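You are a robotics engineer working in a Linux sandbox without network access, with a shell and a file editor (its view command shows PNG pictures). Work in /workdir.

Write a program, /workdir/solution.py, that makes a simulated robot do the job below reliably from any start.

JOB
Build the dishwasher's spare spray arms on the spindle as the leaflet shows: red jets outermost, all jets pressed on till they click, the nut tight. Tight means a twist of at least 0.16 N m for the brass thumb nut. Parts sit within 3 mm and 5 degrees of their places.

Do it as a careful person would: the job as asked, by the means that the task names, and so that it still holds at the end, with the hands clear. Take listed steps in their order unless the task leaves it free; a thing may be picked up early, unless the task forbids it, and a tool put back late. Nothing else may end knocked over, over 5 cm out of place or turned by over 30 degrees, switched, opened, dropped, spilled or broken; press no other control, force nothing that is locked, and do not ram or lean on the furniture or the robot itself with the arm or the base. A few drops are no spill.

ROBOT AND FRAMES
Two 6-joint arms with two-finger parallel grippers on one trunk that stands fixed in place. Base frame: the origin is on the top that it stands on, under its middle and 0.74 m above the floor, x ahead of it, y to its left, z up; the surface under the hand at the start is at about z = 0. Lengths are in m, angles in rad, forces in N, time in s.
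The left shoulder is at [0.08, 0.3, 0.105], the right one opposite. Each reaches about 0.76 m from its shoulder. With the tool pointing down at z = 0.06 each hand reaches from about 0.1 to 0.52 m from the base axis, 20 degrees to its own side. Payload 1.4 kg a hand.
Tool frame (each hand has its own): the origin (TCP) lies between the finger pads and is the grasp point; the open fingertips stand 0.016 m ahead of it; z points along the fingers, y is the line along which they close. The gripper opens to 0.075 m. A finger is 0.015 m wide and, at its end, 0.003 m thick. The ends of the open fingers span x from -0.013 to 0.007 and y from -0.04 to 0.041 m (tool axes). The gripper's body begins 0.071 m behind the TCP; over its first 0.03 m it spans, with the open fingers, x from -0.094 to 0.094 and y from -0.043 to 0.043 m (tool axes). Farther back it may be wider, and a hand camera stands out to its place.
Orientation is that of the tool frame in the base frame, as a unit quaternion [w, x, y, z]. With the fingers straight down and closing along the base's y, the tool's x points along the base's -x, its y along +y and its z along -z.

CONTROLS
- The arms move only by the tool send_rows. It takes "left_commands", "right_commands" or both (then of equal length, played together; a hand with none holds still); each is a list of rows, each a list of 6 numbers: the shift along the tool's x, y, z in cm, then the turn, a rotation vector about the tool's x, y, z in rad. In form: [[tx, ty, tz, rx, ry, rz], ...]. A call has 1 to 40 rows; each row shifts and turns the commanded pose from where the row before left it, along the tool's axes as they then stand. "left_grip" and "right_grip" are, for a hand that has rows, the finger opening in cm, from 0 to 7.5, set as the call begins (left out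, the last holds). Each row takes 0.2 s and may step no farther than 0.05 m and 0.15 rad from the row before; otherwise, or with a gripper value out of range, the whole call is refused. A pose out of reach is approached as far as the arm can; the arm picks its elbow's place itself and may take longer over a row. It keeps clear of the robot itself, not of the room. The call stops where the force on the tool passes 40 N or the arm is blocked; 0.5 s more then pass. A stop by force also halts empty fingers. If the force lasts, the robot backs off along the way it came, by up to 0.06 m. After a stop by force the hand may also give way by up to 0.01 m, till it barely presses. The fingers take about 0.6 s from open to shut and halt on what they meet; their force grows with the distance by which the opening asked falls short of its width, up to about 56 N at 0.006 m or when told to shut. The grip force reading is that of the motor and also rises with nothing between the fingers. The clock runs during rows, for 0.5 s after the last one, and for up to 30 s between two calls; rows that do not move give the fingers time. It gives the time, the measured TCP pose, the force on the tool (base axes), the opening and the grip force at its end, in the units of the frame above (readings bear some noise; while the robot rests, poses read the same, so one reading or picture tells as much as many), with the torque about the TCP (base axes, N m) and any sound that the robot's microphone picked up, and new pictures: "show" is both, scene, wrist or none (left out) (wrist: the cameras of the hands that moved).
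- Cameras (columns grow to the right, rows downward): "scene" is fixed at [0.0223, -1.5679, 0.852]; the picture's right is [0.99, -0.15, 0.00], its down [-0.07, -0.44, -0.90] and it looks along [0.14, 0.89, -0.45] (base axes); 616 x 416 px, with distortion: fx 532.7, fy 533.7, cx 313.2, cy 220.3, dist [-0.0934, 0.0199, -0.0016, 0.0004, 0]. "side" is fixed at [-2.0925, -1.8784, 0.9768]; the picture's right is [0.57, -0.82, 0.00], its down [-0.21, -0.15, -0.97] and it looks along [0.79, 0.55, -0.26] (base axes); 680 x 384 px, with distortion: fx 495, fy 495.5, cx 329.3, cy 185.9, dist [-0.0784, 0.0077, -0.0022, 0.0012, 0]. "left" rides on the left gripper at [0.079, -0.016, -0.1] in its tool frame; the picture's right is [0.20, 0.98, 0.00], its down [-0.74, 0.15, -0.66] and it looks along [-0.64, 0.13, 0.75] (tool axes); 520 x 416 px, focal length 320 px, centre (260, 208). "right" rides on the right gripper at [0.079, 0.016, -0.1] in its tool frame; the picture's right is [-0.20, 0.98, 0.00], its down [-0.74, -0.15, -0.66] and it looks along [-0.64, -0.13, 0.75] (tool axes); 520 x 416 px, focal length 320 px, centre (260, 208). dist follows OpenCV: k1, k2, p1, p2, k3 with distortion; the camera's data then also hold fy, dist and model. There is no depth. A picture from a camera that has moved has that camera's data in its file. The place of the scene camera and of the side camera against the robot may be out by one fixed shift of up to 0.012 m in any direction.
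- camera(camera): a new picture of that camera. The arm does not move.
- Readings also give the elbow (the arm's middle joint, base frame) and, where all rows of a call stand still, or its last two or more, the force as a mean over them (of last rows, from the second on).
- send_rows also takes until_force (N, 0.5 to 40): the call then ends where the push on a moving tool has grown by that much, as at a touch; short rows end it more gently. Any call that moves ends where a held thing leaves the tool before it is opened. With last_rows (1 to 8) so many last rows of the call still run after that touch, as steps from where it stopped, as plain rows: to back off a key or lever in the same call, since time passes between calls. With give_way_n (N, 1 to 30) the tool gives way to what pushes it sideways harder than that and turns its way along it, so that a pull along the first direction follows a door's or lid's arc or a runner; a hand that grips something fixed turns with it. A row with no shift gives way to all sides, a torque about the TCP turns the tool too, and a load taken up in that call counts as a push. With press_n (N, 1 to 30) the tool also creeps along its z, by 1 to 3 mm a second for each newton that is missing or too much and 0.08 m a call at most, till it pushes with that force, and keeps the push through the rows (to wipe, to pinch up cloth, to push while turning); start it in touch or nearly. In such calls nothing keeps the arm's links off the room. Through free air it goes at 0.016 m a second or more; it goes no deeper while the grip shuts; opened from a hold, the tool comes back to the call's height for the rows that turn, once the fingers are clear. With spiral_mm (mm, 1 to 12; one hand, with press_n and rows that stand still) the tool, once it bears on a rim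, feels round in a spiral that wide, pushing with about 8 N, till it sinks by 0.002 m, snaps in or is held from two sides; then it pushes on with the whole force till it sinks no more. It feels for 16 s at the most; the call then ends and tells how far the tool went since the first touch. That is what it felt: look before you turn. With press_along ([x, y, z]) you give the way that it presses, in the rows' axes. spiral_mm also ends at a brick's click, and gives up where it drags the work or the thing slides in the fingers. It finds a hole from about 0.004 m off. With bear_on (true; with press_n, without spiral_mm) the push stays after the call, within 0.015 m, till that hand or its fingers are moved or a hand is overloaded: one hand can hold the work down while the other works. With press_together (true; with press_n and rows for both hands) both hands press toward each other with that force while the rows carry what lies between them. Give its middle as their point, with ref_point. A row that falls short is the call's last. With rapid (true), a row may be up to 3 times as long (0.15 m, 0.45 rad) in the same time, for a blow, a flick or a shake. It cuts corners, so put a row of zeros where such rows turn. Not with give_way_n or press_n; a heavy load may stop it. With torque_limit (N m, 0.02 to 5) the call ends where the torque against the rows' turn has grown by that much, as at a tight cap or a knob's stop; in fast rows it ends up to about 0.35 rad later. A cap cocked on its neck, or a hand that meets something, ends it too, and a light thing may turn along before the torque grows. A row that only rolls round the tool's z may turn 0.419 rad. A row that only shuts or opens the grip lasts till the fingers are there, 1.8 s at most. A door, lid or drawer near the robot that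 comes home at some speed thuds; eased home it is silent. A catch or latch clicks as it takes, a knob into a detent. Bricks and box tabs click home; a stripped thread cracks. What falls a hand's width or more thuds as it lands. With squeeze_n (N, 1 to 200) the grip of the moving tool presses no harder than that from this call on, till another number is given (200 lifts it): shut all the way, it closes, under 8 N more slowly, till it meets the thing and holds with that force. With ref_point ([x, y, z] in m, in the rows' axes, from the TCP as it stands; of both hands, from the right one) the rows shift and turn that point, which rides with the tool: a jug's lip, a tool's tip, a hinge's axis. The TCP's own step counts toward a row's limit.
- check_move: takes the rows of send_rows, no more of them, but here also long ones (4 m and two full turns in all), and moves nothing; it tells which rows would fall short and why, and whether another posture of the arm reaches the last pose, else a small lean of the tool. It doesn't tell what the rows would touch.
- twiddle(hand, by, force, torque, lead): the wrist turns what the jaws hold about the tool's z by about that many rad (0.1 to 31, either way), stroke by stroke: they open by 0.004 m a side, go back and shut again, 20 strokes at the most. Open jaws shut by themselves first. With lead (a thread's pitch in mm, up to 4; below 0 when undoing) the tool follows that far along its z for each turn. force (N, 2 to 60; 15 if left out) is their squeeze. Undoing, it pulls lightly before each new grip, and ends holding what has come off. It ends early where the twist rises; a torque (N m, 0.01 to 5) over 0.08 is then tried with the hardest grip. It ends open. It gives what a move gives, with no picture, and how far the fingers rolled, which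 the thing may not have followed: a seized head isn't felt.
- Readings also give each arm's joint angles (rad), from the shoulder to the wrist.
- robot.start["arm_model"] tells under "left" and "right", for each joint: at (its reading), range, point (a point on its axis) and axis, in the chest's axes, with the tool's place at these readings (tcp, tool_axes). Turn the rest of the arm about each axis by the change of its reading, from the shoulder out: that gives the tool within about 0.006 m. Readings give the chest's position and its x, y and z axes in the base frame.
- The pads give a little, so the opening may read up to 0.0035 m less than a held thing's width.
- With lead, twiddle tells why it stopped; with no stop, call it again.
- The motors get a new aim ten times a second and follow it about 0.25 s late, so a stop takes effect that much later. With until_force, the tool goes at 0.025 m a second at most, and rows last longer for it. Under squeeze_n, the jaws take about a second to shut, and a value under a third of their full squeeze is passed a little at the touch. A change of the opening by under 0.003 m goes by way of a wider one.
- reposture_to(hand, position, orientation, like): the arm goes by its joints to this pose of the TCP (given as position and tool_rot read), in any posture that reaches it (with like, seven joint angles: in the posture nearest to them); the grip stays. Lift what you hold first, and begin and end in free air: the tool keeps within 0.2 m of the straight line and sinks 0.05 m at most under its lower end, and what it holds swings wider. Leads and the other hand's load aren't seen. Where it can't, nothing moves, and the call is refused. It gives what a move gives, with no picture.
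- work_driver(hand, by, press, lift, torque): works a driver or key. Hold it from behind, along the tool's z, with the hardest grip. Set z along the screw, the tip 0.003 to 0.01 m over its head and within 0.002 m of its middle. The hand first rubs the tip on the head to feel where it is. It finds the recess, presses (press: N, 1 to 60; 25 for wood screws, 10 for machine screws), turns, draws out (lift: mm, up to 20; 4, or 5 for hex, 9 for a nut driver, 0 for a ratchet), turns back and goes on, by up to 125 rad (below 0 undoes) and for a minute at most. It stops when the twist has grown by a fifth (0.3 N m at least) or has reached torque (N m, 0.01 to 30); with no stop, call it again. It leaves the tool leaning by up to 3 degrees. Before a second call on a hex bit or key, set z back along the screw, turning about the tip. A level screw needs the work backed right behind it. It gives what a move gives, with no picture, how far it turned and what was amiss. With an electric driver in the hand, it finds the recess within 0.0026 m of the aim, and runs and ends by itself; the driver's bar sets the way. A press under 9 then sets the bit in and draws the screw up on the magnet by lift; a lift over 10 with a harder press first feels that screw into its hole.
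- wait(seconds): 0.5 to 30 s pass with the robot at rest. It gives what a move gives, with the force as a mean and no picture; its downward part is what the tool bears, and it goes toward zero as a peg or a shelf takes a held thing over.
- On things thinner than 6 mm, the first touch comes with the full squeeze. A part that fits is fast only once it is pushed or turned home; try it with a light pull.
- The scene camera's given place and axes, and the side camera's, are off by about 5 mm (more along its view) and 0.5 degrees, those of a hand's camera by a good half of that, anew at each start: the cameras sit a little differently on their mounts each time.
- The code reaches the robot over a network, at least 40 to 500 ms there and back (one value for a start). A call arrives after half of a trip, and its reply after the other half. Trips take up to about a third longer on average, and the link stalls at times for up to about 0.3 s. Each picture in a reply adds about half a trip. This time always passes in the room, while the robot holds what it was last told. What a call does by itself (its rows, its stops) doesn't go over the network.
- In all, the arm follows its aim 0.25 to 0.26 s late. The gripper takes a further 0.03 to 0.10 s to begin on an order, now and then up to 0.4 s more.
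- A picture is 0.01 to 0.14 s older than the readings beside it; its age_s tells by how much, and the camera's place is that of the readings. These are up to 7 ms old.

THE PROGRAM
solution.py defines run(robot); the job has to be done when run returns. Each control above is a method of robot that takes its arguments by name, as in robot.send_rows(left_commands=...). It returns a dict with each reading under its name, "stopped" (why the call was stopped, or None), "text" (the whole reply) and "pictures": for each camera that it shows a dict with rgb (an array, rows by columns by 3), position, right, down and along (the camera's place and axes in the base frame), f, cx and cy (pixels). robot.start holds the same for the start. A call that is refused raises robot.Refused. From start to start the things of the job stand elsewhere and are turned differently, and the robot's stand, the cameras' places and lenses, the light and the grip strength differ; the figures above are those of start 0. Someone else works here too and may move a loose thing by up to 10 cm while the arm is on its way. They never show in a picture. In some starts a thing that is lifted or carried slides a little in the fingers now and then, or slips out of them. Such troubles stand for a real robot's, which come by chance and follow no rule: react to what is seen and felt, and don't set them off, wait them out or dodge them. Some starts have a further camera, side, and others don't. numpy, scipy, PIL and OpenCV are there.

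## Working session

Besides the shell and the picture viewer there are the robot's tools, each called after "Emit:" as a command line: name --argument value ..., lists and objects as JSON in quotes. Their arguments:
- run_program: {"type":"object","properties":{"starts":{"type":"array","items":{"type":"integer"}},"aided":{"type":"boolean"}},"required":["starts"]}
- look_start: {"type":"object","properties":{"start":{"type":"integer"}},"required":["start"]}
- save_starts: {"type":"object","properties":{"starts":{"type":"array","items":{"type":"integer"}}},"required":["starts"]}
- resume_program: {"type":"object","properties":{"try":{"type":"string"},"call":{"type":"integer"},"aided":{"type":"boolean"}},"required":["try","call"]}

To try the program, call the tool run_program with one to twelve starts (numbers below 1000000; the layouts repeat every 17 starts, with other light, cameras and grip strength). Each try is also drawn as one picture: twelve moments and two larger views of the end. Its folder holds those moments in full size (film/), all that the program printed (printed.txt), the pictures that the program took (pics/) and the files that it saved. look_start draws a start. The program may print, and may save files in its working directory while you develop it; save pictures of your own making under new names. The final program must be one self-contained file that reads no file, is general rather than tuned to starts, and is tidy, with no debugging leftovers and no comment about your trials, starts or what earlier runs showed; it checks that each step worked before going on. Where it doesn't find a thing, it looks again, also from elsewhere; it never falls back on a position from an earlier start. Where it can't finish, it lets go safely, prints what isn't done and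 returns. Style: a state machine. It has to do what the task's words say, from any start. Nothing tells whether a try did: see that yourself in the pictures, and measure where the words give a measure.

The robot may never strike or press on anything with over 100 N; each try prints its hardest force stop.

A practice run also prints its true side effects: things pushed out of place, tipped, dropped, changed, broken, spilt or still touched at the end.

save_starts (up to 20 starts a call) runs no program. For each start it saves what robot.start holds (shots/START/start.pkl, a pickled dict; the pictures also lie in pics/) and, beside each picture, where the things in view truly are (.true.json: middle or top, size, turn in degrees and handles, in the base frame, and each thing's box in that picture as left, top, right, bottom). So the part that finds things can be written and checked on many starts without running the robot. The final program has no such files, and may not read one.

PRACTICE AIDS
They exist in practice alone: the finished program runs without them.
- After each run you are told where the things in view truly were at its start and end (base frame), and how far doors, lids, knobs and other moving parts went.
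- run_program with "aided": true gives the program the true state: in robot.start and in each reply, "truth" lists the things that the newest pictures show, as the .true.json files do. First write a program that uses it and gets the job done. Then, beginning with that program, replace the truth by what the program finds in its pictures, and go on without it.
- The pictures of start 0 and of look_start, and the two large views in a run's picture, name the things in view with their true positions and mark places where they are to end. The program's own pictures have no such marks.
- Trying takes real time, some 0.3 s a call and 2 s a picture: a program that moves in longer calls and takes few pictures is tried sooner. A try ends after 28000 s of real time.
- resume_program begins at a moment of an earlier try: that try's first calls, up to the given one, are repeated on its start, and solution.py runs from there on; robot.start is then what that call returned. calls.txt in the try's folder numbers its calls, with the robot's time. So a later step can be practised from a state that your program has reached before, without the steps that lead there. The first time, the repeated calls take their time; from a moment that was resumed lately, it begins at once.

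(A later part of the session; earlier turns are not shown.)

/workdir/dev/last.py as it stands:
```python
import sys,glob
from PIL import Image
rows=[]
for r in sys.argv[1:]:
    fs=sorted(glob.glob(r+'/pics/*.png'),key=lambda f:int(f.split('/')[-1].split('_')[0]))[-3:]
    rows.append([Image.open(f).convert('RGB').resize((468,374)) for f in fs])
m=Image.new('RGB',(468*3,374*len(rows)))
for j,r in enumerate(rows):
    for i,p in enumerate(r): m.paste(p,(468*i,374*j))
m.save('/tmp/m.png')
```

View /tmp/m1.png

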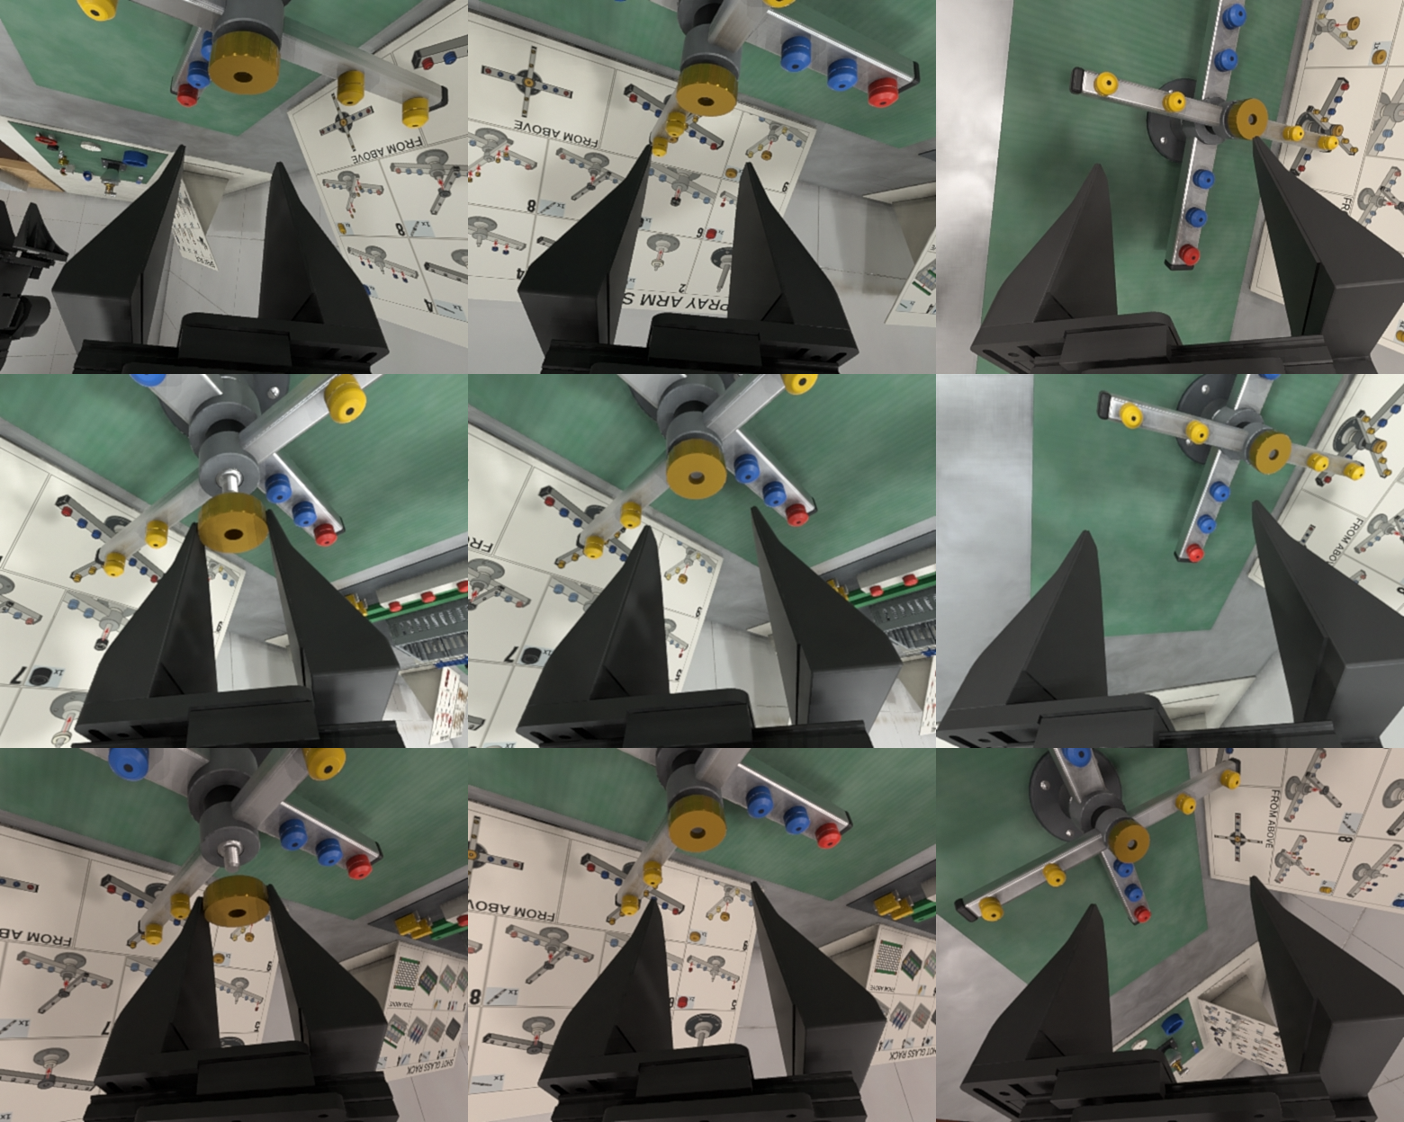

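View /tmp/m2.png

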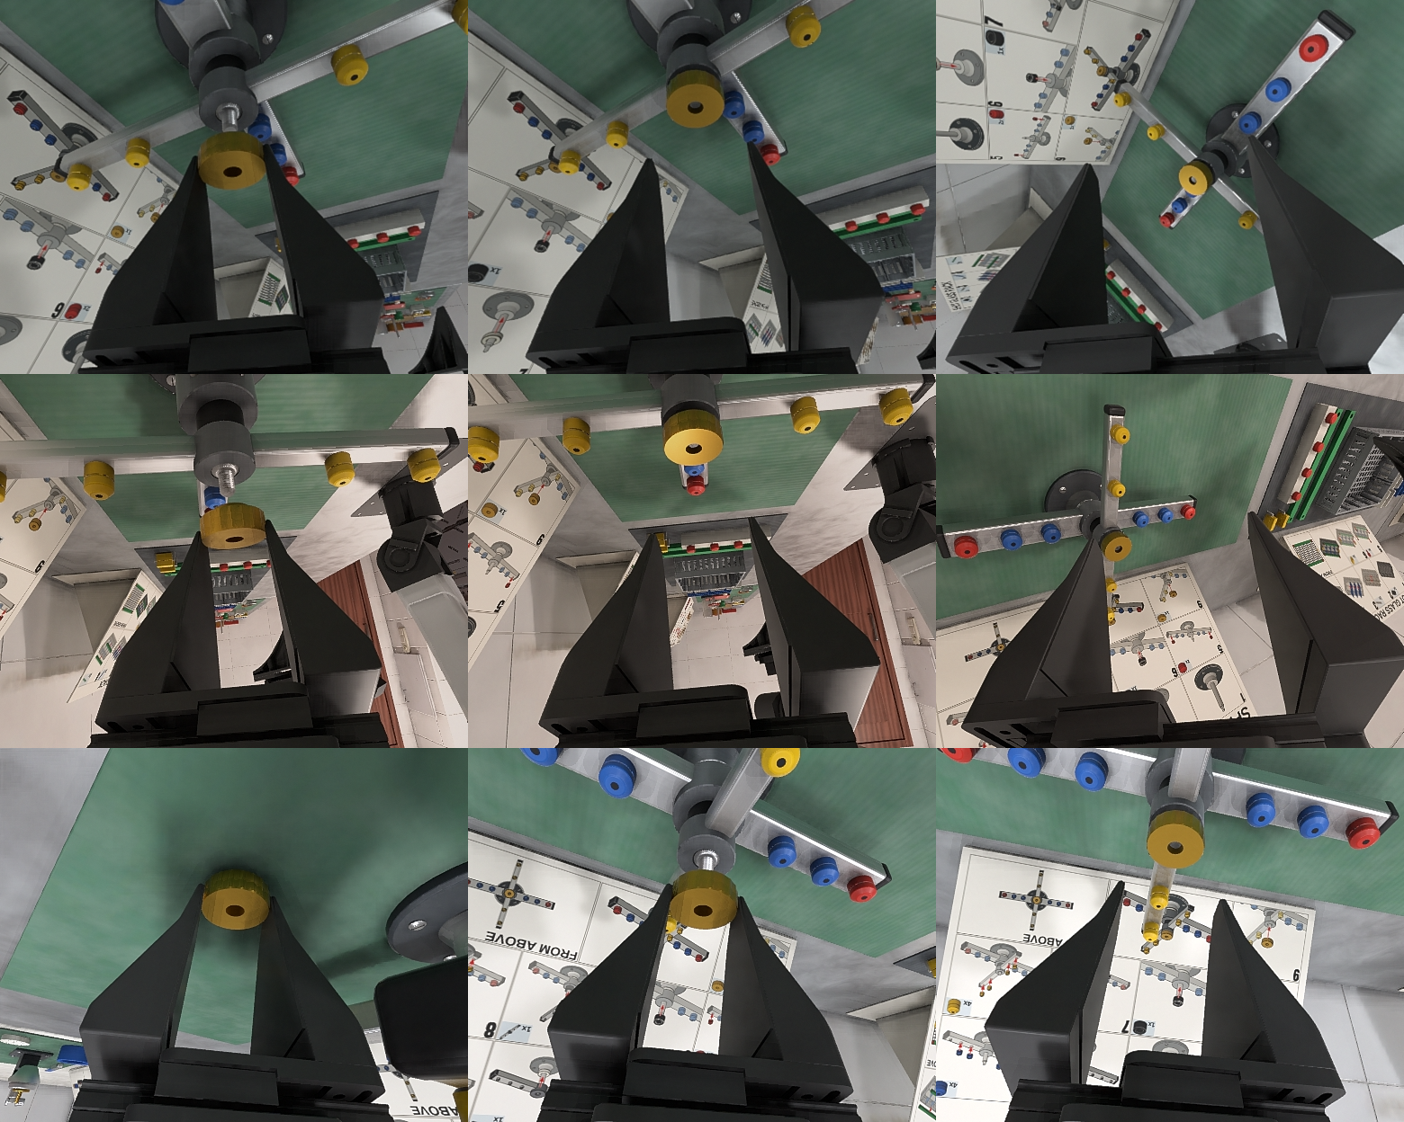

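Emit:
run_program --starts '[171,172,173,175,176,188,189,190,191,192,193,194]' --aided false

```text
start 171: the program ran to its end; ended at 1663 s after 595 calls; force stops 0; side effects: none; picture: runs/048_start171/film.png
truly, at the start (base frame, m): slide ring middle [0.35, -0.193, 0.008], turned 31.0 degrees; wide wash arm middle [0.197, -0.044, 0.016], turned 119.0 degrees; spacer bush middle [0.502, -0.186, 0.011], turned -18.0 degrees; thin rinse arm middle [0.181, -0.409, 0.012], turned -102.0 degrees; brass thumb nut middle [0.361, -0.512, 0.011], turned -32.0 degrees; wash jet middle [0.329, 0.062, 0.011], turned -154.0 degrees; wash jet middle [0.32, -0.247, 0.011], turned 25.0 degrees; wash jet middle [0.403, -0.12, 0.011], turned 174.0 degrees; wash jet middle [0.42, 0.088, 0.01], turned -13.0 degrees; drive jet middle [0.388, -0.031, 0.011], turned 39.0 degrees; rinse jet middle [0.279, -0.361, 0.011], turned 45.0 degrees; rinse jet middle [0.405, -0.388, 0.011], turned -57.0 degrees; rinse jet middle [0.489, -0.278, 0.011], turned 124.0 degrees; rinse jet middle [0.259, -0.593, 0.011], turned -22.0 degrees; top rail middle [0.369, 0.295, 0.009], turned 0.0 degrees; top rail middle [0.369, 0.243, 0.009], turned 0.0 degrees
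truly, at the end (base frame, m): slide ring middle [0.389, -0.26, 0.034], turned -52.0 degrees; wide wash arm middle [0.389, -0.26, 0.051], turned 90.0 degrees; spacer bush middle [0.389, -0.26, 0.072], turned -70.0 degrees; thin rinse arm middle [0.389, -0.26, 0.09], turned 0.0 degrees; brass thumb nut middle [0.389, -0.26, 0.107], turned 51.0 degrees; wash jet middle [0.389, -0.315, 0.064], turned 31.0 degrees; wash jet middle [0.388, -0.353, 0.064], turned 136.0 degrees; drive jet middle [0.388, -0.391, 0.064], turned -110.0 degrees; drive jet middle [0.39, -0.129, 0.064], turned 100.0 degrees; rinse jet middle [0.451, -0.26, 0.101], turned 75.0 degrees; rinse jet middle [0.501, -0.26, 0.101], turned -72.0 degrees; rinse jet middle [0.277, -0.26, 0.101], turned 64.0 degrees; rinse jet middle [0.327, -0.26, 0.101], turned 31.0 degrees; shot glass rack middle [0.369, 0.47, 0.033], turned -90.0 degrees; top rail middle [0.369, 0.295, 0.009], turned 0.0 degrees; long divider middle [0.369, 0.645, 0.03], turned 0.0 degrees
done

start 172: the program ran to its end; ended at 1642 s after 617 calls; force stops 0; side effects: none; picture: runs/048_start172/film.png
truly, at the start (base frame, m): slide ring middle [0.374, 0.252, 0.008], turned -118.0 degrees; wide wash arm middle [0.445, 0.428, 0.016], turned 173.0 degrees; spacer bush middle [0.433, -0.227, 0.011], turned -17.0 degrees; thin rinse arm middle [0.201, -0.09, 0.012], turned 96.0 degrees; brass thumb nut middle [0.327, -0.233, 0.011], turned 11.0 degrees; wash jet middle [0.401, 0.196, 0.011], turned -42.0 degrees; wash jet middle [0.361, 0.14, 0.011], turned 42.0 degrees; wash jet middle [0.308, 0.05, 0.011], turned 54.0 degrees; wash jet middle [0.446, 0.109, 0.011], turned 113.0 degrees; drive jet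 middle [0.346, 0.196, 0.011], turned -116.0 degrees; drive jet middle [0.44, 0.152, 0.011], turned 49.0 degrees; rinse jet middle [0.477, 0.04, 0.011], turned -73.0 degrees; rinse jet middle [0.463, -0.269, 0.008], turned 4.0 degrees; rinse jet middle [0.512, 0.105, 0.011], turned 124.0 degrees; rack tag middle [0.474, 0.503, 0.02], turned -90.0 degrees; rubber bumper middle [0.369, -0.525, 0.016], turned -90.0 degrees
truly, at the end (base frame, m): slide ring middle [0.389, 0.09, 0.034], turned -118.0 degrees; wide wash arm middle [0.389, 0.09, 0.051], turned 89.0 degrees; spacer bush middle [0.389, 0.09, 0.072], turned 59.0 degrees; thin rinse arm middle [0.389, 0.09, 0.09], turned 180.0 degrees; brass thumb nut middle [0.389, 0.09, 0.107], turned 108.0 degrees; wash jet middle [0.39, 0.145, 0.064], turned -108.0 degrees; wash jet middle [0.387, -0.003, 0.064], turned 18.0 degrees; wash jet middle [0.388, 0.035, 0.064], turned 24.0 degrees; wash jet middle [0.391, 0.183, 0.064], turned 0.0 degrees; drive jet middle [0.387, -0.041, 0.064], turned 155.0 degrees; drive jet middle [0.391, 0.221, 0.064], turned -48.0 degrees; rinse jet middle [0.501, 0.09, 0.101], turned -136.0 degrees; rinse jet middle [0.277, 0.091, 0.101], turned 25.0 degrees; rinse jet middle [0.451, 0.09, 0.101], turned 152.0 degrees; rinse jet middle [0.327, 0.091, 0.101], turned 164.0 degrees; face gasket middle [0.179, -0.525, 0.014], turned -90.0 degrees
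done

start 173: the program ran to its end; ended at 1656 s after 626 calls; force stops 0; side effects: none; picture: runs/048_start173/film.png
truly, at the start (base frame, m): slide ring middle [0.439, 0.276, 0.008], turned -148.0 degrees; wide wash arm middle [0.248, 0.124, 0.016], turned 97.0 degrees; spacer bush middle [0.368, -0.24, 0.011], turned -87.0 degrees; thin rinse arm middle [0.408, -0.423, 0.01], turned 3.0 degrees; brass thumb nut middle [0.3, -0.169, 0.011], turned 55.0 degrees; wash jet middle [0.369, 0.266, 0.011], turned 86.0 degrees; wash jet middle [0.113, -0.061, 0.008], turned -30.0 degrees; wash jet middle [0.348, -0.181, 0.011], turned -9.0 degrees; wash jet middle [0.071, 0.053, 0.008], turned -123.0 degrees; drive jet middle [0.332, 0.187, 0.011], turned 169.0 degrees; drive jet middle [0.468, 0.207, 0.011], turned 15.0 degrees; rinse jet middle [0.201, -0.194, 0.011], turned -148.0 degrees; rinse jet middle [0.114, -0.207, 0.008], turned 6.0 degrees; rinse jet middle [0.159, 0.067, 0.009], turned -58.0 degrees; rinse jet middle [0.46, -0.039, 0.011], turned 92.0 degrees; rack tag middle [0.424, 0.353, 0.02], turned -90.0 degrees
truly, at the end (base frame, m): slide ring middle [0.339, -0.06, 0.034], turned 145.0 degrees; wide wash arm middle [0.339, -0.06, 0.051], turned 90.0 degrees; spacer bush middle [0.339, -0.06, 0.072], turned 26.0 degrees; thin rinse arm middle [0.339, -0.06, 0.09], turned 0.0 degrees; brass thumb nut middle [0.339, -0.06, 0.107], turned 130.0 degrees; wash jet middle [0.339, 0.033, 0.064], turned -5.0 degrees; wash jet middle [0.339, -0.115, 0.064], turned -7.0 degrees; wash jet middle [0.339, -0.005, 0.064], turned 88.0 degrees; wash jet middle [0.339, -0.153, 0.064], turned -34.0 degrees; drive jet middle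 [0.34, -0.191, 0.064], turned -178.0 degrees; drive jet middle [0.339, 0.071, 0.064], turned -85.0 degrees; rinse jet middle [0.401, -0.06, 0.101], turned -170.0 degrees; rinse jet middle [0.451, -0.059, 0.101], turned 80.0 degrees; rinse jet middle [0.277, -0.06, 0.101], turned -137.0 degrees; rinse jet middle [0.227, -0.061, 0.101], turned 77.0 degrees; push pin middle [0.209, 0.385, 0.024], turned -90.0 degrees
the spacer bush isn't where it was
the yellow rinse jet isn't where it was
done

start 175: the program ran to its end; ended at 1703 s after 639 calls; force stops 0; side effects: none; picture: runs/048_start175/film.png
truly, at the start (base frame, m): slide ring middle [0.215, 0.15, 0.008], turned 71.0 degrees; wide wash arm middle [0.335, 0.284, 0.016], turned -176.0 degrees; spacer bush middle [0.489, -0.037, 0.011], turned 107.0 degrees; thin rinse arm middle [0.23, -0.111, 0.013], turned -101.0 degrees; brass thumb nut middle [0.302, -0.294, 0.011], turned 164.0 degrees; wash jet middle [0.462, -0.195, 0.011], turned 81.0 degrees; drive jet middle [0.299, 0.064, 0.011], turned 124.0 degrees; rinse jet middle [0.315, -0.178, 0.011], turned -33.0 degrees; rinse jet middle [0.317, -0.426, 0.008], turned 29.0 degrees; push pin middle [0.409, 0.385, 0.024], turned -90.0 degrees; push pin middle [0.359, 0.385, 0.024], turned -90.0 degrees; rack tag middle [0.474, 0.353, 0.02], turned -90.0 degrees; rack tag middle [0.474, 0.395, 0.02], turned -90.0 degrees; top rail middle [0.369, 0.443, 0.009], turned 0.0 degrees; top rail middle [0.369, 0.495, 0.009], turned 0.0 degrees; spray arm set leaflet middle [0.636, -0.06, 0.133], turned -90.0 degrees
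truly, at the end (base frame, m): wide wash arm middle [0.389, -0.06, 0.051], turned 90.0 degrees; spacer bush middle [0.389, -0.06, 0.072], turned 61.0 degrees; thin rinse arm middle [0.389, -0.06, 0.09], turned 180.0 degrees; brass thumb nut middle [0.389, -0.06, 0.107], turned -106.0 degrees; wash jet middle [0.389, -0.005, 0.064], turned -104.0 degrees; wash jet middle [0.39, -0.153, 0.064], turned 168.0 degrees; wash jet middle [0.389, 0.033, 0.064], turned -31.0 degrees; wash jet middle [0.389, -0.115, 0.064], turned 31.0 degrees; drive jet middle [0.388, 0.071, 0.064], turned -145.0 degrees; drive jet middle [0.39, -0.191, 0.064], turned 116.0 degrees; rinse jet middle [0.277, -0.06, 0.101], turned 57.0 degrees; face gasket middle [0.179, -0.675, 0.014], turned -90.0 degrees; spray face middle [0.269, -0.67, 0.008], turned -90.0 degrees; shot glass rack middle [0.369, 0.67, 0.033], turned -90.0 degrees; rubber bumper middle [0.369, -0.675, 0.016], turned -90.0 degrees; rack tag middle [0.474, 0.353, 0.02], turned -90.0 degrees
done

start 176: the program ran to its end; ended at 1569 s after 587 calls; force stops 0; side effects: none; picture: runs/048_start176/film.png
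truly, at the start (base frame, m): slide ring middle [0.326, 0.078, 0.008], turned -149.0 degrees; wide wash arm middle [0.256, -0.036, 0.016], turned 87.0 degrees; spacer bush middle [0.506, -0.249, 0.011], turned -103.0 degrees; thin rinse arm middle [0.17, -0.495, 0.012], turned -111.0 degrees; brass thumb nut middle [0.55, -0.564, 0.008], turned 133.0 degrees; wash jet middle [0.097, -0.112, 0.008], turned -25.0 degrees; wash jet middle [0.157, -0.196, 0.008], turned -81.0 degrees; wash jet middle [0.291, -0.296, 0.011], turned 83.0 degrees; wash jet middle [0.54, 0.052, 0.008], turned 154.0 degrees; drive jet middle [0.455, -0.219, 0.011], turned 115.0 degrees; rinse jet middle [0.287, -0.382, 0.011], turned -40.0 degrees; rinse jet middle [0.428, -0.593, 0.011], turned 28.0 degrees; rinse jet middle [0.406, -0.505, 0.011], turned 45.0 degrees; rinse jet middle [0.202, -0.334, 0.008], turned -85.0 degrees; top rail middle [0.369, 0.295, 0.009], turned 0.0 degrees; top rail middle [0.369, 0.243, 0.009], turned 0.0 degrees
truly, at the end (base frame, m): slide ring middle [0.389, -0.26, 0.034], turned 135.0 degrees; wide wash arm middle [0.389, -0.26, 0.051], turned 90.0 degrees; spacer bush middle [0.389, -0.26, 0.072], turned -31.0 degrees; thin rinse arm middle [0.389, -0.26, 0.09], turned 1.0 degrees; brass thumb nut middle [0.389, -0.26, 0.107], turned -114.0 degrees; wash jet middle [0.388, -0.315, 0.064], turned -162.0 degrees; wash jet middle [0.388, -0.353, 0.064], turned -163.0 degrees; wash jet middle [0.389, -0.205, 0.064], turned -118.0 degrees; wash jet middle [0.389, -0.167, 0.064], turned 89.0 degrees; drive jet middle [0.389, -0.129, 0.064], turned -111.0 degrees; drive jet middle [0.388, -0.391, 0.064], turned 18.0 degrees; rinse jet middle [0.277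, -0.261, 0.101], turned -37.0 degrees; rinse jet middle [0.501, -0.259, 0.101], turned 70.0 degrees; rinse jet middle [0.451, -0.259, 0.101], turned 78.0 degrees; rinse jet middle [0.327, -0.26, 0.101], turned 0.0 degrees; shot glass rack middle [0.369, 0.47, 0.033], turned -90.0 degrees
stopped: stopped in row 6 (right hand): the held thing left the tool; the commanded pose is now the measured one
the thin rinse arm has slipped from the fingers
done

start 188: the program ran to its end; ended at 1708 s after 638 calls; force stops 0; side effects: none; picture: runs/048_start188/film.png
truly, at the start (base frame, m): slide ring middle [0.35, -0.193, 0.008], turned 31.0 degrees; wide wash arm middle [0.197, -0.044, 0.016], turned 119.0 degrees; spacer bush middle [0.502, -0.186, 0.011], turned -18.0 degrees; thin rinse arm middle [0.181, -0.409, 0.012], turned -102.0 degrees; brass thumb nut middle [0.361, -0.512, 0.011], turned -32.0 degrees; wash jet middle [0.329, 0.062, 0.011], turned -154.0 degrees; wash jet middle [0.32, -0.247, 0.011], turned 25.0 degrees; wash jet middle [0.403, -0.12, 0.011], turned 174.0 degrees; wash jet middle [0.42, 0.088, 0.01], turned -13.0 degrees; drive jet middle [0.388, -0.031, 0.011], turned 39.0 degrees; rinse jet middle [0.279, -0.361, 0.011], turned 45.0 degrees; rinse jet middle [0.405, -0.388, 0.011], turned -57.0 degrees; rinse jet middle [0.489, -0.278, 0.011], turned 124.0 degrees; rinse jet middle [0.259, -0.593, 0.011], turned -22.0 degrees; top rail middle [0.369, 0.295, 0.009], turned 0.0 degrees; top rail middle [0.369, 0.243, 0.009], turned 0.0 degrees
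truly, at the end (base frame, m): slide ring middle [0.389, -0.26, 0.034], turned -69.0 degrees; wide wash arm middle [0.389, -0.26, 0.051], turned 90.0 degrees; spacer bush middle [0.389, -0.26, 0.072], turned -69.0 degrees; thin rinse arm middle [0.389, -0.26, 0.09], turned 0.0 degrees; brass thumb nut middle [0.389, -0.26, 0.107], turned 51.0 degrees; wash jet middle [0.388, -0.353, 0.064], turned 105.0 degrees; wash jet middle [0.389, -0.167, 0.064], turned 108.0 degrees; wash jet middle [0.389, -0.315, 0.064], turned 31.0 degrees; wash jet middle [0.389, -0.205, 0.064], turned -44.0 degrees; drive jet middle [0.388, -0.391, 0.064], turned -108.0 degrees; drive jet middle [0.389, -0.129, 0.064], turned 85.0 degrees; rinse jet middle [0.451, -0.26, 0.101], turned 75.0 degrees; rinse jet middle [0.501, -0.259, 0.101], turned -78.0 degrees; rinse jet middle [0.277, -0.26, 0.101], turned 63.0 degrees; rinse jet middle [0.327, -0.26, 0.101], turned 31.0 degrees; shot glass rack middle [0.369, 0.47, 0.033], turned -90.0 degrees
the yellow rinse jet doesn't lie as it seemed to
done

start 189: the program ran to its end; ended at 1709 s after 642 calls; force stops 0; side effects: none; picture: runs/048_start189/film.png
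truly, at the start (base frame, m): slide ring middle [0.374, 0.252, 0.008], turned -118.0 degrees; wide wash arm middle [0.445, 0.428, 0.016], turned 173.0 degrees; spacer bush middle [0.433, -0.227, 0.011], turned -17.0 degrees; thin rinse arm middle [0.201, -0.09, 0.012], turned 96.0 degrees; brass thumb nut middle [0.327, -0.233, 0.011], turned 11.0 degrees; wash jet middle [0.401, 0.196, 0.011], turned -42.0 degrees; wash jet middle [0.361, 0.14, 0.011], turned 42.0 degrees; wash jet middle [0.308, 0.05, 0.011], turned 54.0 degrees; wash jet middle [0.446, 0.109, 0.011], turned 113.0 degrees; drive jet middle [0.346, 0.196, 0.011], turned -116.0 degrees; drive jet middle [0.44, 0.152, 0.011], turned 49.0 degrees; rinse jet middle [0.477, 0.04, 0.011], turned -73.0 degrees; rinse jet middle [0.463, -0.269, 0.008], turned 4.0 degrees; rinse jet middle [0.248, 0.081, 0.011], turned 99.0 degrees; rinse jet middle [0.512, 0.105, 0.011], turned 124.0 degrees; rack tag middle [0.474, 0.503, 0.02], turned -90.0 degrees
truly, at the end (base frame, m): slide ring middle [0.389, 0.09, 0.034], turned -118.0 degrees; wide wash arm middle [0.389, 0.09, 0.051], turned 89.0 degrees; spacer bush middle [0.389, 0.09, 0.072], turned 58.0 degrees; thin rinse arm middle [0.389, 0.09, 0.09], turned 180.0 degrees; brass thumb nut middle [0.389, 0.09, 0.107], turned 93.0 degrees; wash jet middle [0.39, 0.145, 0.064], turned -109.0 degrees; wash jet middle [0.388, -0.003, 0.064], turned 19.0 degrees; wash jet middle [0.388, 0.035, 0.064], turned 23.0 degrees; wash jet middle [0.39, 0.183, 0.064], turned -1.0 degrees; drive jet middle [0.388, -0.041, 0.064], turned 169.0 degrees; drive jet middle [0.391, 0.221, 0.064], turned -46.0 degrees; rinse jet middle [0.327, 0.091, 0.101], turned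 -157.0 degrees; rinse jet middle [0.277, 0.091, 0.101], turned 25.0 degrees; rinse jet middle [0.501, 0.09, 0.101], turned 132.0 degrees; rinse jet middle [0.451, 0.09, 0.101], turned 160.0 degrees; face gasket middle [0.179, -0.525, 0.014], turned -90.0 degrees
done

start 190: the program ran to its end; ended at 1684 s after 594 calls; force stops 0; side effects: none; picture: runs/048_start190/film.png
truly, at the start (base frame, m): slide ring middle [0.439, 0.276, 0.008], turned -148.0 degrees; wide wash arm middle [0.248, 0.124, 0.016], turned 97.0 degrees; spacer bush middle [0.368, -0.24, 0.011], turned -87.0 degrees; thin rinse arm middle [0.408, -0.423, 0.01], turned 3.0 degrees; brass thumb nut middle [0.3, -0.169, 0.011], turned 55.0 degrees; wash jet middle [0.369, 0.266, 0.011], turned 86.0 degrees; wash jet middle [0.113, -0.061, 0.008], turned -30.0 degrees; wash jet middle [0.348, -0.181, 0.011], turned -9.0 degrees; wash jet middle [0.071, 0.053, 0.008], turned -123.0 degrees; drive jet middle [0.332, 0.187, 0.011], turned 169.0 degrees; drive jet middle [0.468, 0.207, 0.011], turned 15.0 degrees; rinse jet middle [0.201, -0.194, 0.011], turned -148.0 degrees; rinse jet middle [0.114, -0.207, 0.008], turned 6.0 degrees; rinse jet middle [0.159, 0.067, 0.009], turned -58.0 degrees; rinse jet middle [0.46, -0.039, 0.011], turned 92.0 degrees; rack tag middle [0.424, 0.353, 0.02], turned -90.0 degrees
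truly, at the end (base frame, m): wide wash arm middle [0.339, -0.06, 0.051], turned 90.0 degrees; spacer bush middle [0.339, -0.06, 0.072], turned 24.0 degrees; thin rinse arm middle [0.339, -0.06, 0.09], turned -1.0 degrees; brass thumb nut middle [0.339, -0.06, 0.107], turned 130.0 degrees; wash jet middle [0.339, 0.033, 0.064], turned -4.0 degrees; wash jet middle [0.34, -0.115, 0.064], turned -7.0 degrees; wash jet middle [0.339, -0.005, 0.064], turned 73.0 degrees; wash jet middle [0.34, -0.153, 0.064], turned -33.0 degrees; drive jet middle [0.34, -0.191, 0.064], turned -179.0 degrees; drive jet middle [0.338, 0.071, 0.064], turned -84.0 degrees; rinse jet middle [0.451, -0.061, 0.101], turned 92.0 degrees; rinse jet middle [0.401, -0.061, 0.101], turned 78.0 degrees; rinse jet middle [0.227, -0.059, 0.101], turned -139.0 degrees; rinse jet middle [0.277, -0.059, 0.101], turned 77.0 degrees; push pin middle [0.209, 0.385, 0.024], turned -90.0 degrees; push pin middle [0.259, 0.385, 0.024], turned -90.0 degrees
the spacer bush isn't where it was
the yellow rinse jet isn't where it was
done

start 191: the program ran to its end; ended at 1718 s after 641 calls; force stops 0; side effects: none; picture: runs/048_start191/film.png
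truly, at the start (base frame, m): slide ring middle [0.331, 0.377, 0.008], turned -8.0 degrees; wide wash arm middle [0.257, 0.211, 0.016], turned -89.0 degrees; spacer bush middle [0.281, -0.046, 0.011], turned -75.0 degrees; thin rinse arm middle [0.209, -0.202, 0.013], turned -179.0 degrees; brass thumb nut middle [0.424, -0.134, 0.011], turned -92.0 degrees; wash jet middle [0.376, 0.096, 0.011], turned 116.0 degrees; wash jet middle [0.346, -0.011, 0.011], turned -49.0 degrees; wash jet middle [0.304, 0.03, 0.011], turned 176.0 degrees; wash jet middle [0.415, 0.367, 0.011], turned 32.0 degrees; drive jet middle [0.417, 0.229, 0.011], turned -61.0 degrees; drive jet middle [0.448, -0.061, 0.011], turned 9.0 degrees; rinse jet middle [0.491, 0.052, 0.011], turned -12.0 degrees; rinse jet middle [0.336, -0.26, 0.011], turned 174.0 degrees; rinse jet middle [0.364, 0.146, 0.011], turned 63.0 degrees; rinse jet middle [0.38, -0.075, 0.011], turned 167.0 degrees; rack tag middle [0.474, 0.453, 0.02], turned -90.0 degrees
truly, at the end (base frame, m): slide ring middle [0.389, 0.04, 0.034], turned -145.0 degrees; wide wash arm middle [0.389, 0.04, 0.051], turned -90.0 degrees; spacer bush middle [0.389, 0.04, 0.072], turned -120.0 degrees; thin rinse arm middle [0.389, 0.04, 0.09], turned -180.0 degrees; brass thumb nut middle [0.389, 0.04, 0.107], turned -129.0 degrees; wash jet middle [0.388, -0.053, 0.064], turned 147.0 degrees; wash jet middle [0.39, 0.133, 0.064], turned 15.0 degrees; wash jet middle [0.389, -0.015, 0.064], turned -162.0 degrees; wash jet middle [0.39, 0.095, 0.064], turned -28.0 degrees; drive jet middle [0.39, 0.171, 0.064], turned -149.0 degrees; drive jet middle [0.388, -0.091, 0.064], turned 100.0 degrees; rinse jet middle [0.327, 0.04,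 0.101], turned 93.0 degrees; rinse jet middle [0.277, 0.04, 0.101], turned 180.0 degrees; rinse jet middle [0.451, 0.041, 0.101], turned -53.0 degrees; rinse jet middle [0.501, 0.041, 0.101], turned -153.0 degrees; push pin middle [0.259, 0.485, 0.024], turned -90.0 degrees
done

start 192: the program ran to its end; ended at 1595 s after 596 calls; force stops 0; side effects: none; picture: runs/048_start192/film.png
truly, at the start (base frame, m): slide ring middle [0.215, 0.15, 0.008], turned 71.0 degrees; wide wash arm middle [0.335, 0.284, 0.016], turned -176.0 degrees; spacer bush middle [0.489, -0.037, 0.011], turned 107.0 degrees; thin rinse arm middle [0.23, -0.111, 0.013], turned -101.0 degrees; brass thumb nut middle [0.302, -0.294, 0.011], turned 164.0 degrees; wash jet middle [0.342, 0.085, 0.011], turned -20.0 degrees; wash jet middle [0.462, -0.195, 0.011], turned 81.0 degrees; wash jet middle [0.347, 0.136, 0.011], turned 1.0 degrees; wash jet middle [0.38, -0.005, 0.011], turned -73.0 degrees; drive jet middle [0.433, 0.088, 0.011], turned -47.0 degrees; drive jet middle [0.299, 0.064, 0.011], turned 124.0 degrees; rinse jet middle [0.34, -0.034, 0.011], turned -139.0 degrees; rinse jet middle [0.349, -0.108, 0.011], turned 117.0 degrees; rinse jet middle [0.317, -0.426, 0.008], turned 29.0 degrees; push pin middle [0.409, 0.385, 0.024], turned -90.0 degrees; push pin middle [0.359, 0.385, 0.024], turned -90.0 degrees
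truly, at the end (base frame, m): wide wash arm middle [0.389, -0.06, 0.051], turned 91.0 degrees; spacer bush middle [0.389, -0.06, 0.072], turned 62.0 degrees; thin rinse arm middle [0.389, -0.06, 0.09], turned -180.0 degrees; brass thumb nut middle [0.389, -0.06, 0.107], turned -106.0 degrees; wash jet middle [0.388, -0.005, 0.064], turned -105.0 degrees; wash jet middle [0.39, -0.153, 0.064], turned 169.0 degrees; wash jet middle [0.388, 0.033, 0.064], turned -30.0 degrees; wash jet middle [0.39, -0.115, 0.064], turned 32.0 degrees; drive jet middle [0.387, 0.071, 0.064], turned -131.0 degrees; drive jet middle [0.391, -0.191, 0.064], turned 116.0 degrees; rinse jet middle [0.451, -0.06, 0.101], turned -170.0 degrees; rinse jet middle [0.327, -0.06, 0.101], turned 20.0 degrees; rinse jet middle [0.501, -0.059, 0.101], turned -41.0 degrees; rinse jet middle [0.277, -0.061, 0.101], turned 59.0 degrees; push pin middle [0.259, 0.385, 0.024], turned -90.0 degrees; push pin middle [0.309, 0.385, 0.024], turned -90.0 degrees
done

start 193: the program ran to its end; ended at 1441 s after 556 calls; force stops 0; side effects: none; picture: runs/048_start193/film.png
truly, at the start (base frame, m): slide ring middle [0.326, 0.078, 0.008], turned -149.0 degrees; wide wash arm middle [0.256, -0.036, 0.016], turned 87.0 degrees; spacer bush middle [0.506, -0.249, 0.011], turned -103.0 degrees; thin rinse arm middle [0.17, -0.495, 0.012], turned -111.0 degrees; brass thumb nut middle [0.55, -0.564, 0.008], turned 133.0 degrees; wash jet middle [0.097, -0.112, 0.008], turned -25.0 degrees; wash jet middle [0.157, -0.196, 0.008], turned -81.0 degrees; wash jet middle [0.291, -0.296, 0.011], turned 83.0 degrees; drive jet middle [0.429, -0.005, 0.011], turned -167.0 degrees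; drive jet middle [0.455, -0.219, 0.011], turned 115.0 degrees; rinse jet middle [0.287, -0.382, 0.011], turned -40.0 degrees; rinse jet middle [0.428, -0.593, 0.011], turned 28.0 degrees; rinse jet middle [0.406, -0.505, 0.011], turned 45.0 degrees; rinse jet middle [0.202, -0.334, 0.008], turned -85.0 degrees; top rail middle [0.369, 0.295, 0.009], turned 0.0 degrees; top rail middle [0.369, 0.243, 0.009], turned 0.0 degrees
truly, at the end (base frame, m): slide ring middle [0.389, -0.26, 0.034], turned 121.0 degrees; wide wash arm middle [0.389, -0.26, 0.051], turned 90.0 degrees; spacer bush middle [0.389, -0.26, 0.072], turned -35.0 degrees; thin rinse arm middle [0.389, -0.26, 0.09], turned 1.0 degrees; brass thumb nut middle [0.389, -0.26, 0.107], turned -144.0 degrees; wash jet middle [0.389, -0.315, 0.064], turned -161.0 degrees; wash jet middle [0.389, -0.353, 0.064], turned -165.0 degrees; wash jet middle [0.389, -0.205, 0.064], turned -104.0 degrees; wash jet middle [0.388, -0.167, 0.064], turned 103.0 degrees; drive jet middle [0.388, -0.129, 0.064], turned -113.0 degrees; drive jet middle [0.39, -0.391, 0.064], turned 16.0 degrees; rinse jet middle [0.451, -0.259, 0.101], turned -42.0 degrees; rinse jet middle [0.501, -0.259, 0.101], turned 66.0 degrees; rinse jet middle [0.327, -0.261, 0.101], turned 74.0 degrees; shot glass rack middle [0.369, 0.47, 0.033], turned -90.0 degrees; long divider middle [0.369, 0.645, 0.03], turned 0.0 degrees
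the yellow rinse jet didn't click
done

start 194: the program ran to its end; ended at 1928 s after 652 calls; force stops 0; side effects: none; picture: runs/048_start194/film.png
truly, at the start (base frame, m): slide ring middle [0.095, 0.15, 0.005], turned 155.0 degrees; wide wash arm middle [0.272, 0.207, 0.016], turned -91.0 degrees; thin rinse arm middle [0.179, -0.183, 0.01], turned 83.0 degrees; wash jet middle [0.354, 0.397, 0.008], turned 36.0 degrees; wash jet middle [0.411, 0.385, 0.011], turned -75.0 degrees; wash jet middle [0.468, 0.223, 0.011], turned 13.0 degrees; wash jet middle [0.412, 0.317, 0.011], turned -11.0 degrees; drive jet middle [0.369, 0.191, 0.011], turned -172.0 degrees; rack tag middle [0.474, 0.453, 0.02], turned -90.0 degrees; push pin middle [0.409, 0.485, 0.024], turned -90.0 degrees; rack tag middle [0.474, 0.495, 0.02], turned -90.0 degrees; top rail middle [0.369, 0.543, 0.009], turned 0.0 degrees; rubber bumper middle [0.369, -0.575, 0.016], turned -90.0 degrees; top rail middle [0.369, 0.595, 0.009], turned 0.0 degrees; spray face middle [0.269, -0.57, 0.008], turned -90.0 degrees; spray arm set leaflet middle [0.636, 0.04, 0.133], turned -90.0 degrees
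truly, at the end (base frame, m): wide wash arm middle [0.389, 0.04, 0.051], turned -90.0 degrees; thin rinse arm middle [0.389, 0.04, 0.09], turned -180.0 degrees; brass thumb nut middle [0.389, 0.04, 0.107], turned 163.0 degrees; wash jet middle [0.389, 0.133, 0.064], turned 29.0 degrees; wash jet middle [0.389, 0.095, 0.064], turned -102.0 degrees; drive jet middle [0.389, 0.171, 0.064], turned 28.0 degrees; rinse jet middle [0.451, 0.041, 0.101], turned 54.0 degrees; rinse jet middle [0.501, 0.041, 0.101], turned 153.0 degrees; face gasket middle [0.179, -0.575, 0.014], turned -90.0 degrees; spray face middle [0.269, -0.57, 0.008], turned -90.0 degrees; top rail middle [0.369, 0.543, 0.009], turned 0.0 degrees; rubber bumper middle [0.369, -0.575, 0.016], turned -90.0 degrees; top rail middle [0.369, 0.595, 0.009], turned 0.0 degrees; shot glass rack middle [0.369, 0.77, 0.033], turned -90.0 degrees
stopped: stopped in row 20 (left hand): the held thing left the tool; the commanded pose is now the measured one
done
```

```bash
cd /workdir; python3 dev/last.py runs/048_start171 runs/048_start175 runs/048_start193 runs/048_start194; cmp solution.py runs/048_start194/solution.py && cmp solution.py runs/047_start160/solution.py && echo "solution.py is the tested file"; for p in "has slipped" "didn't click" "isn't where" "row 20"; do echo "$p: $(grep -l "$p" runs/04[78]_*/printed.txt | wc -l)"; done; tail -qn1 runs/04[78]_*/printed.txt | sort | uniq -c
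```

```text
solution.py is the tested file
has slipped: 4
didn't click: 3
isn't where: 7
row 20: 2
     24 done
```

View /tmp/m.png

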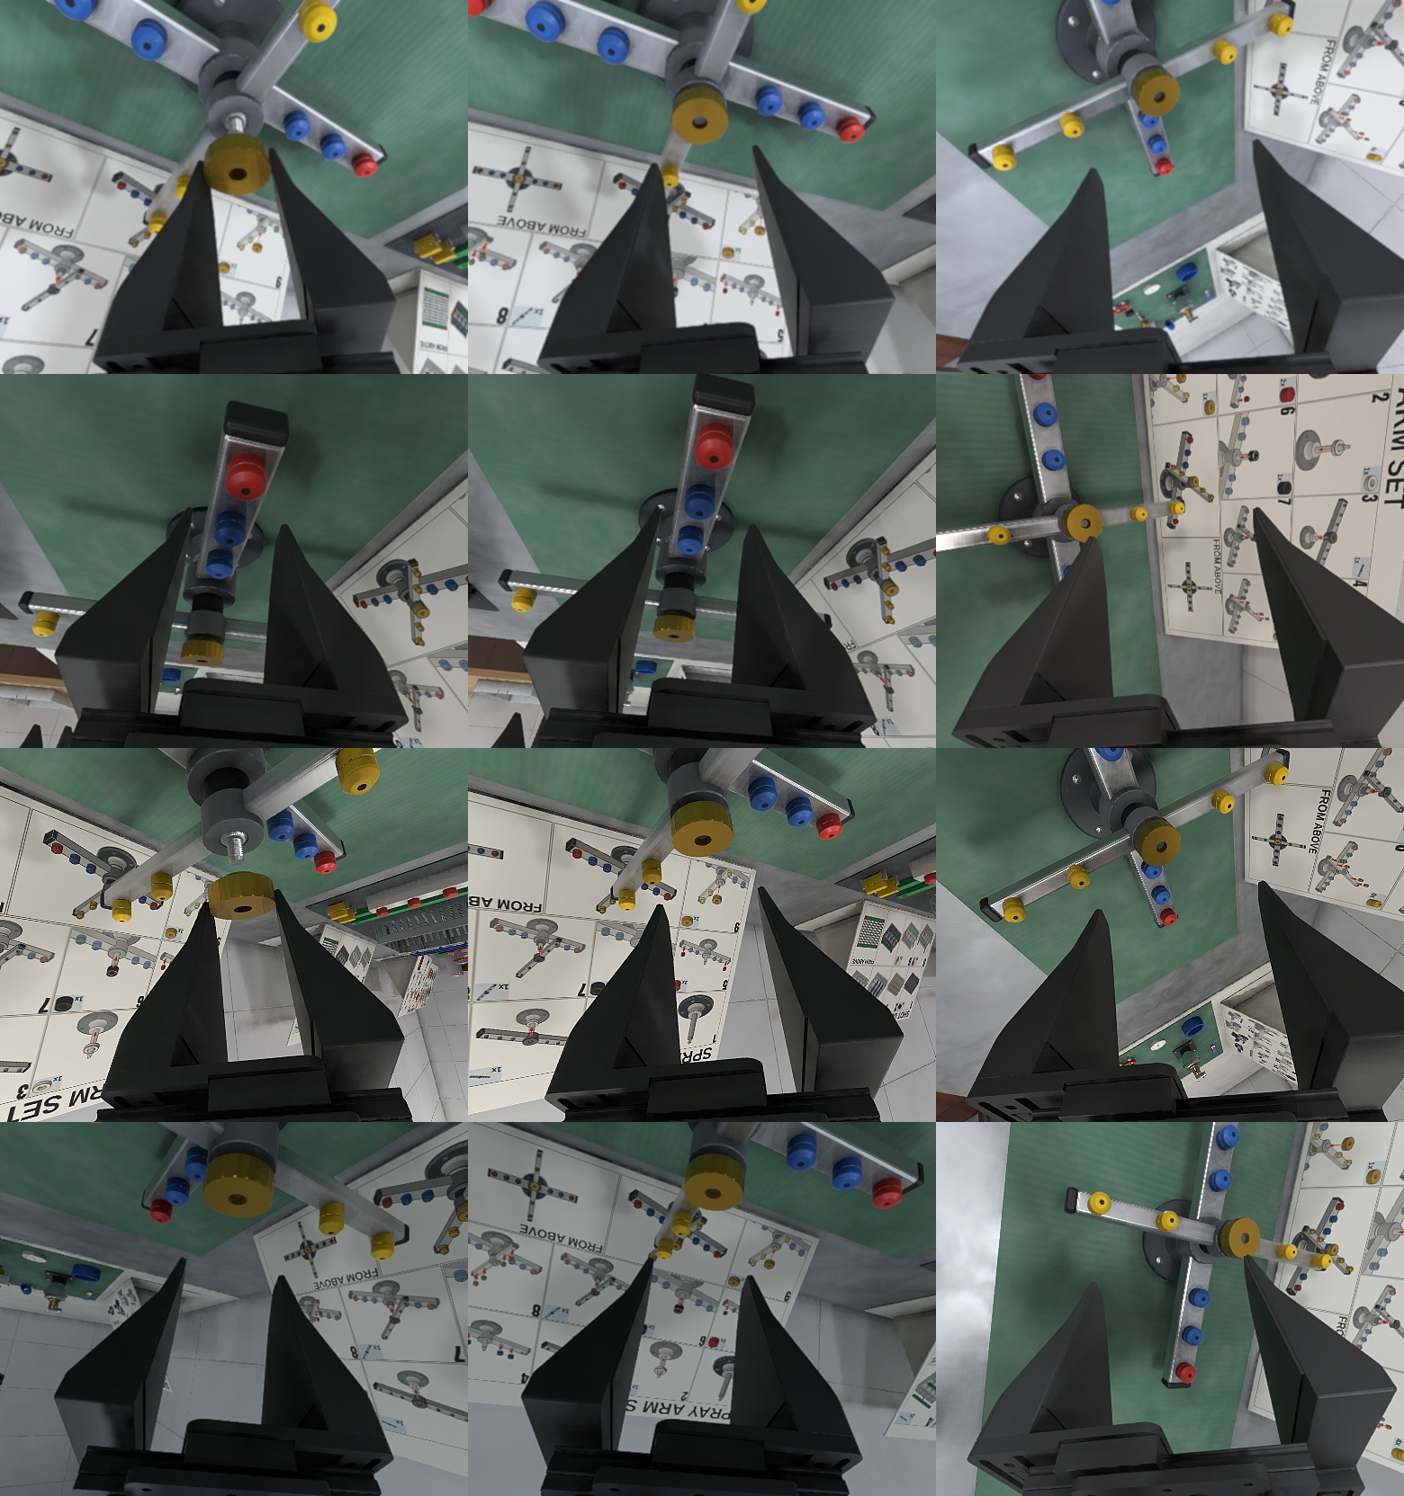

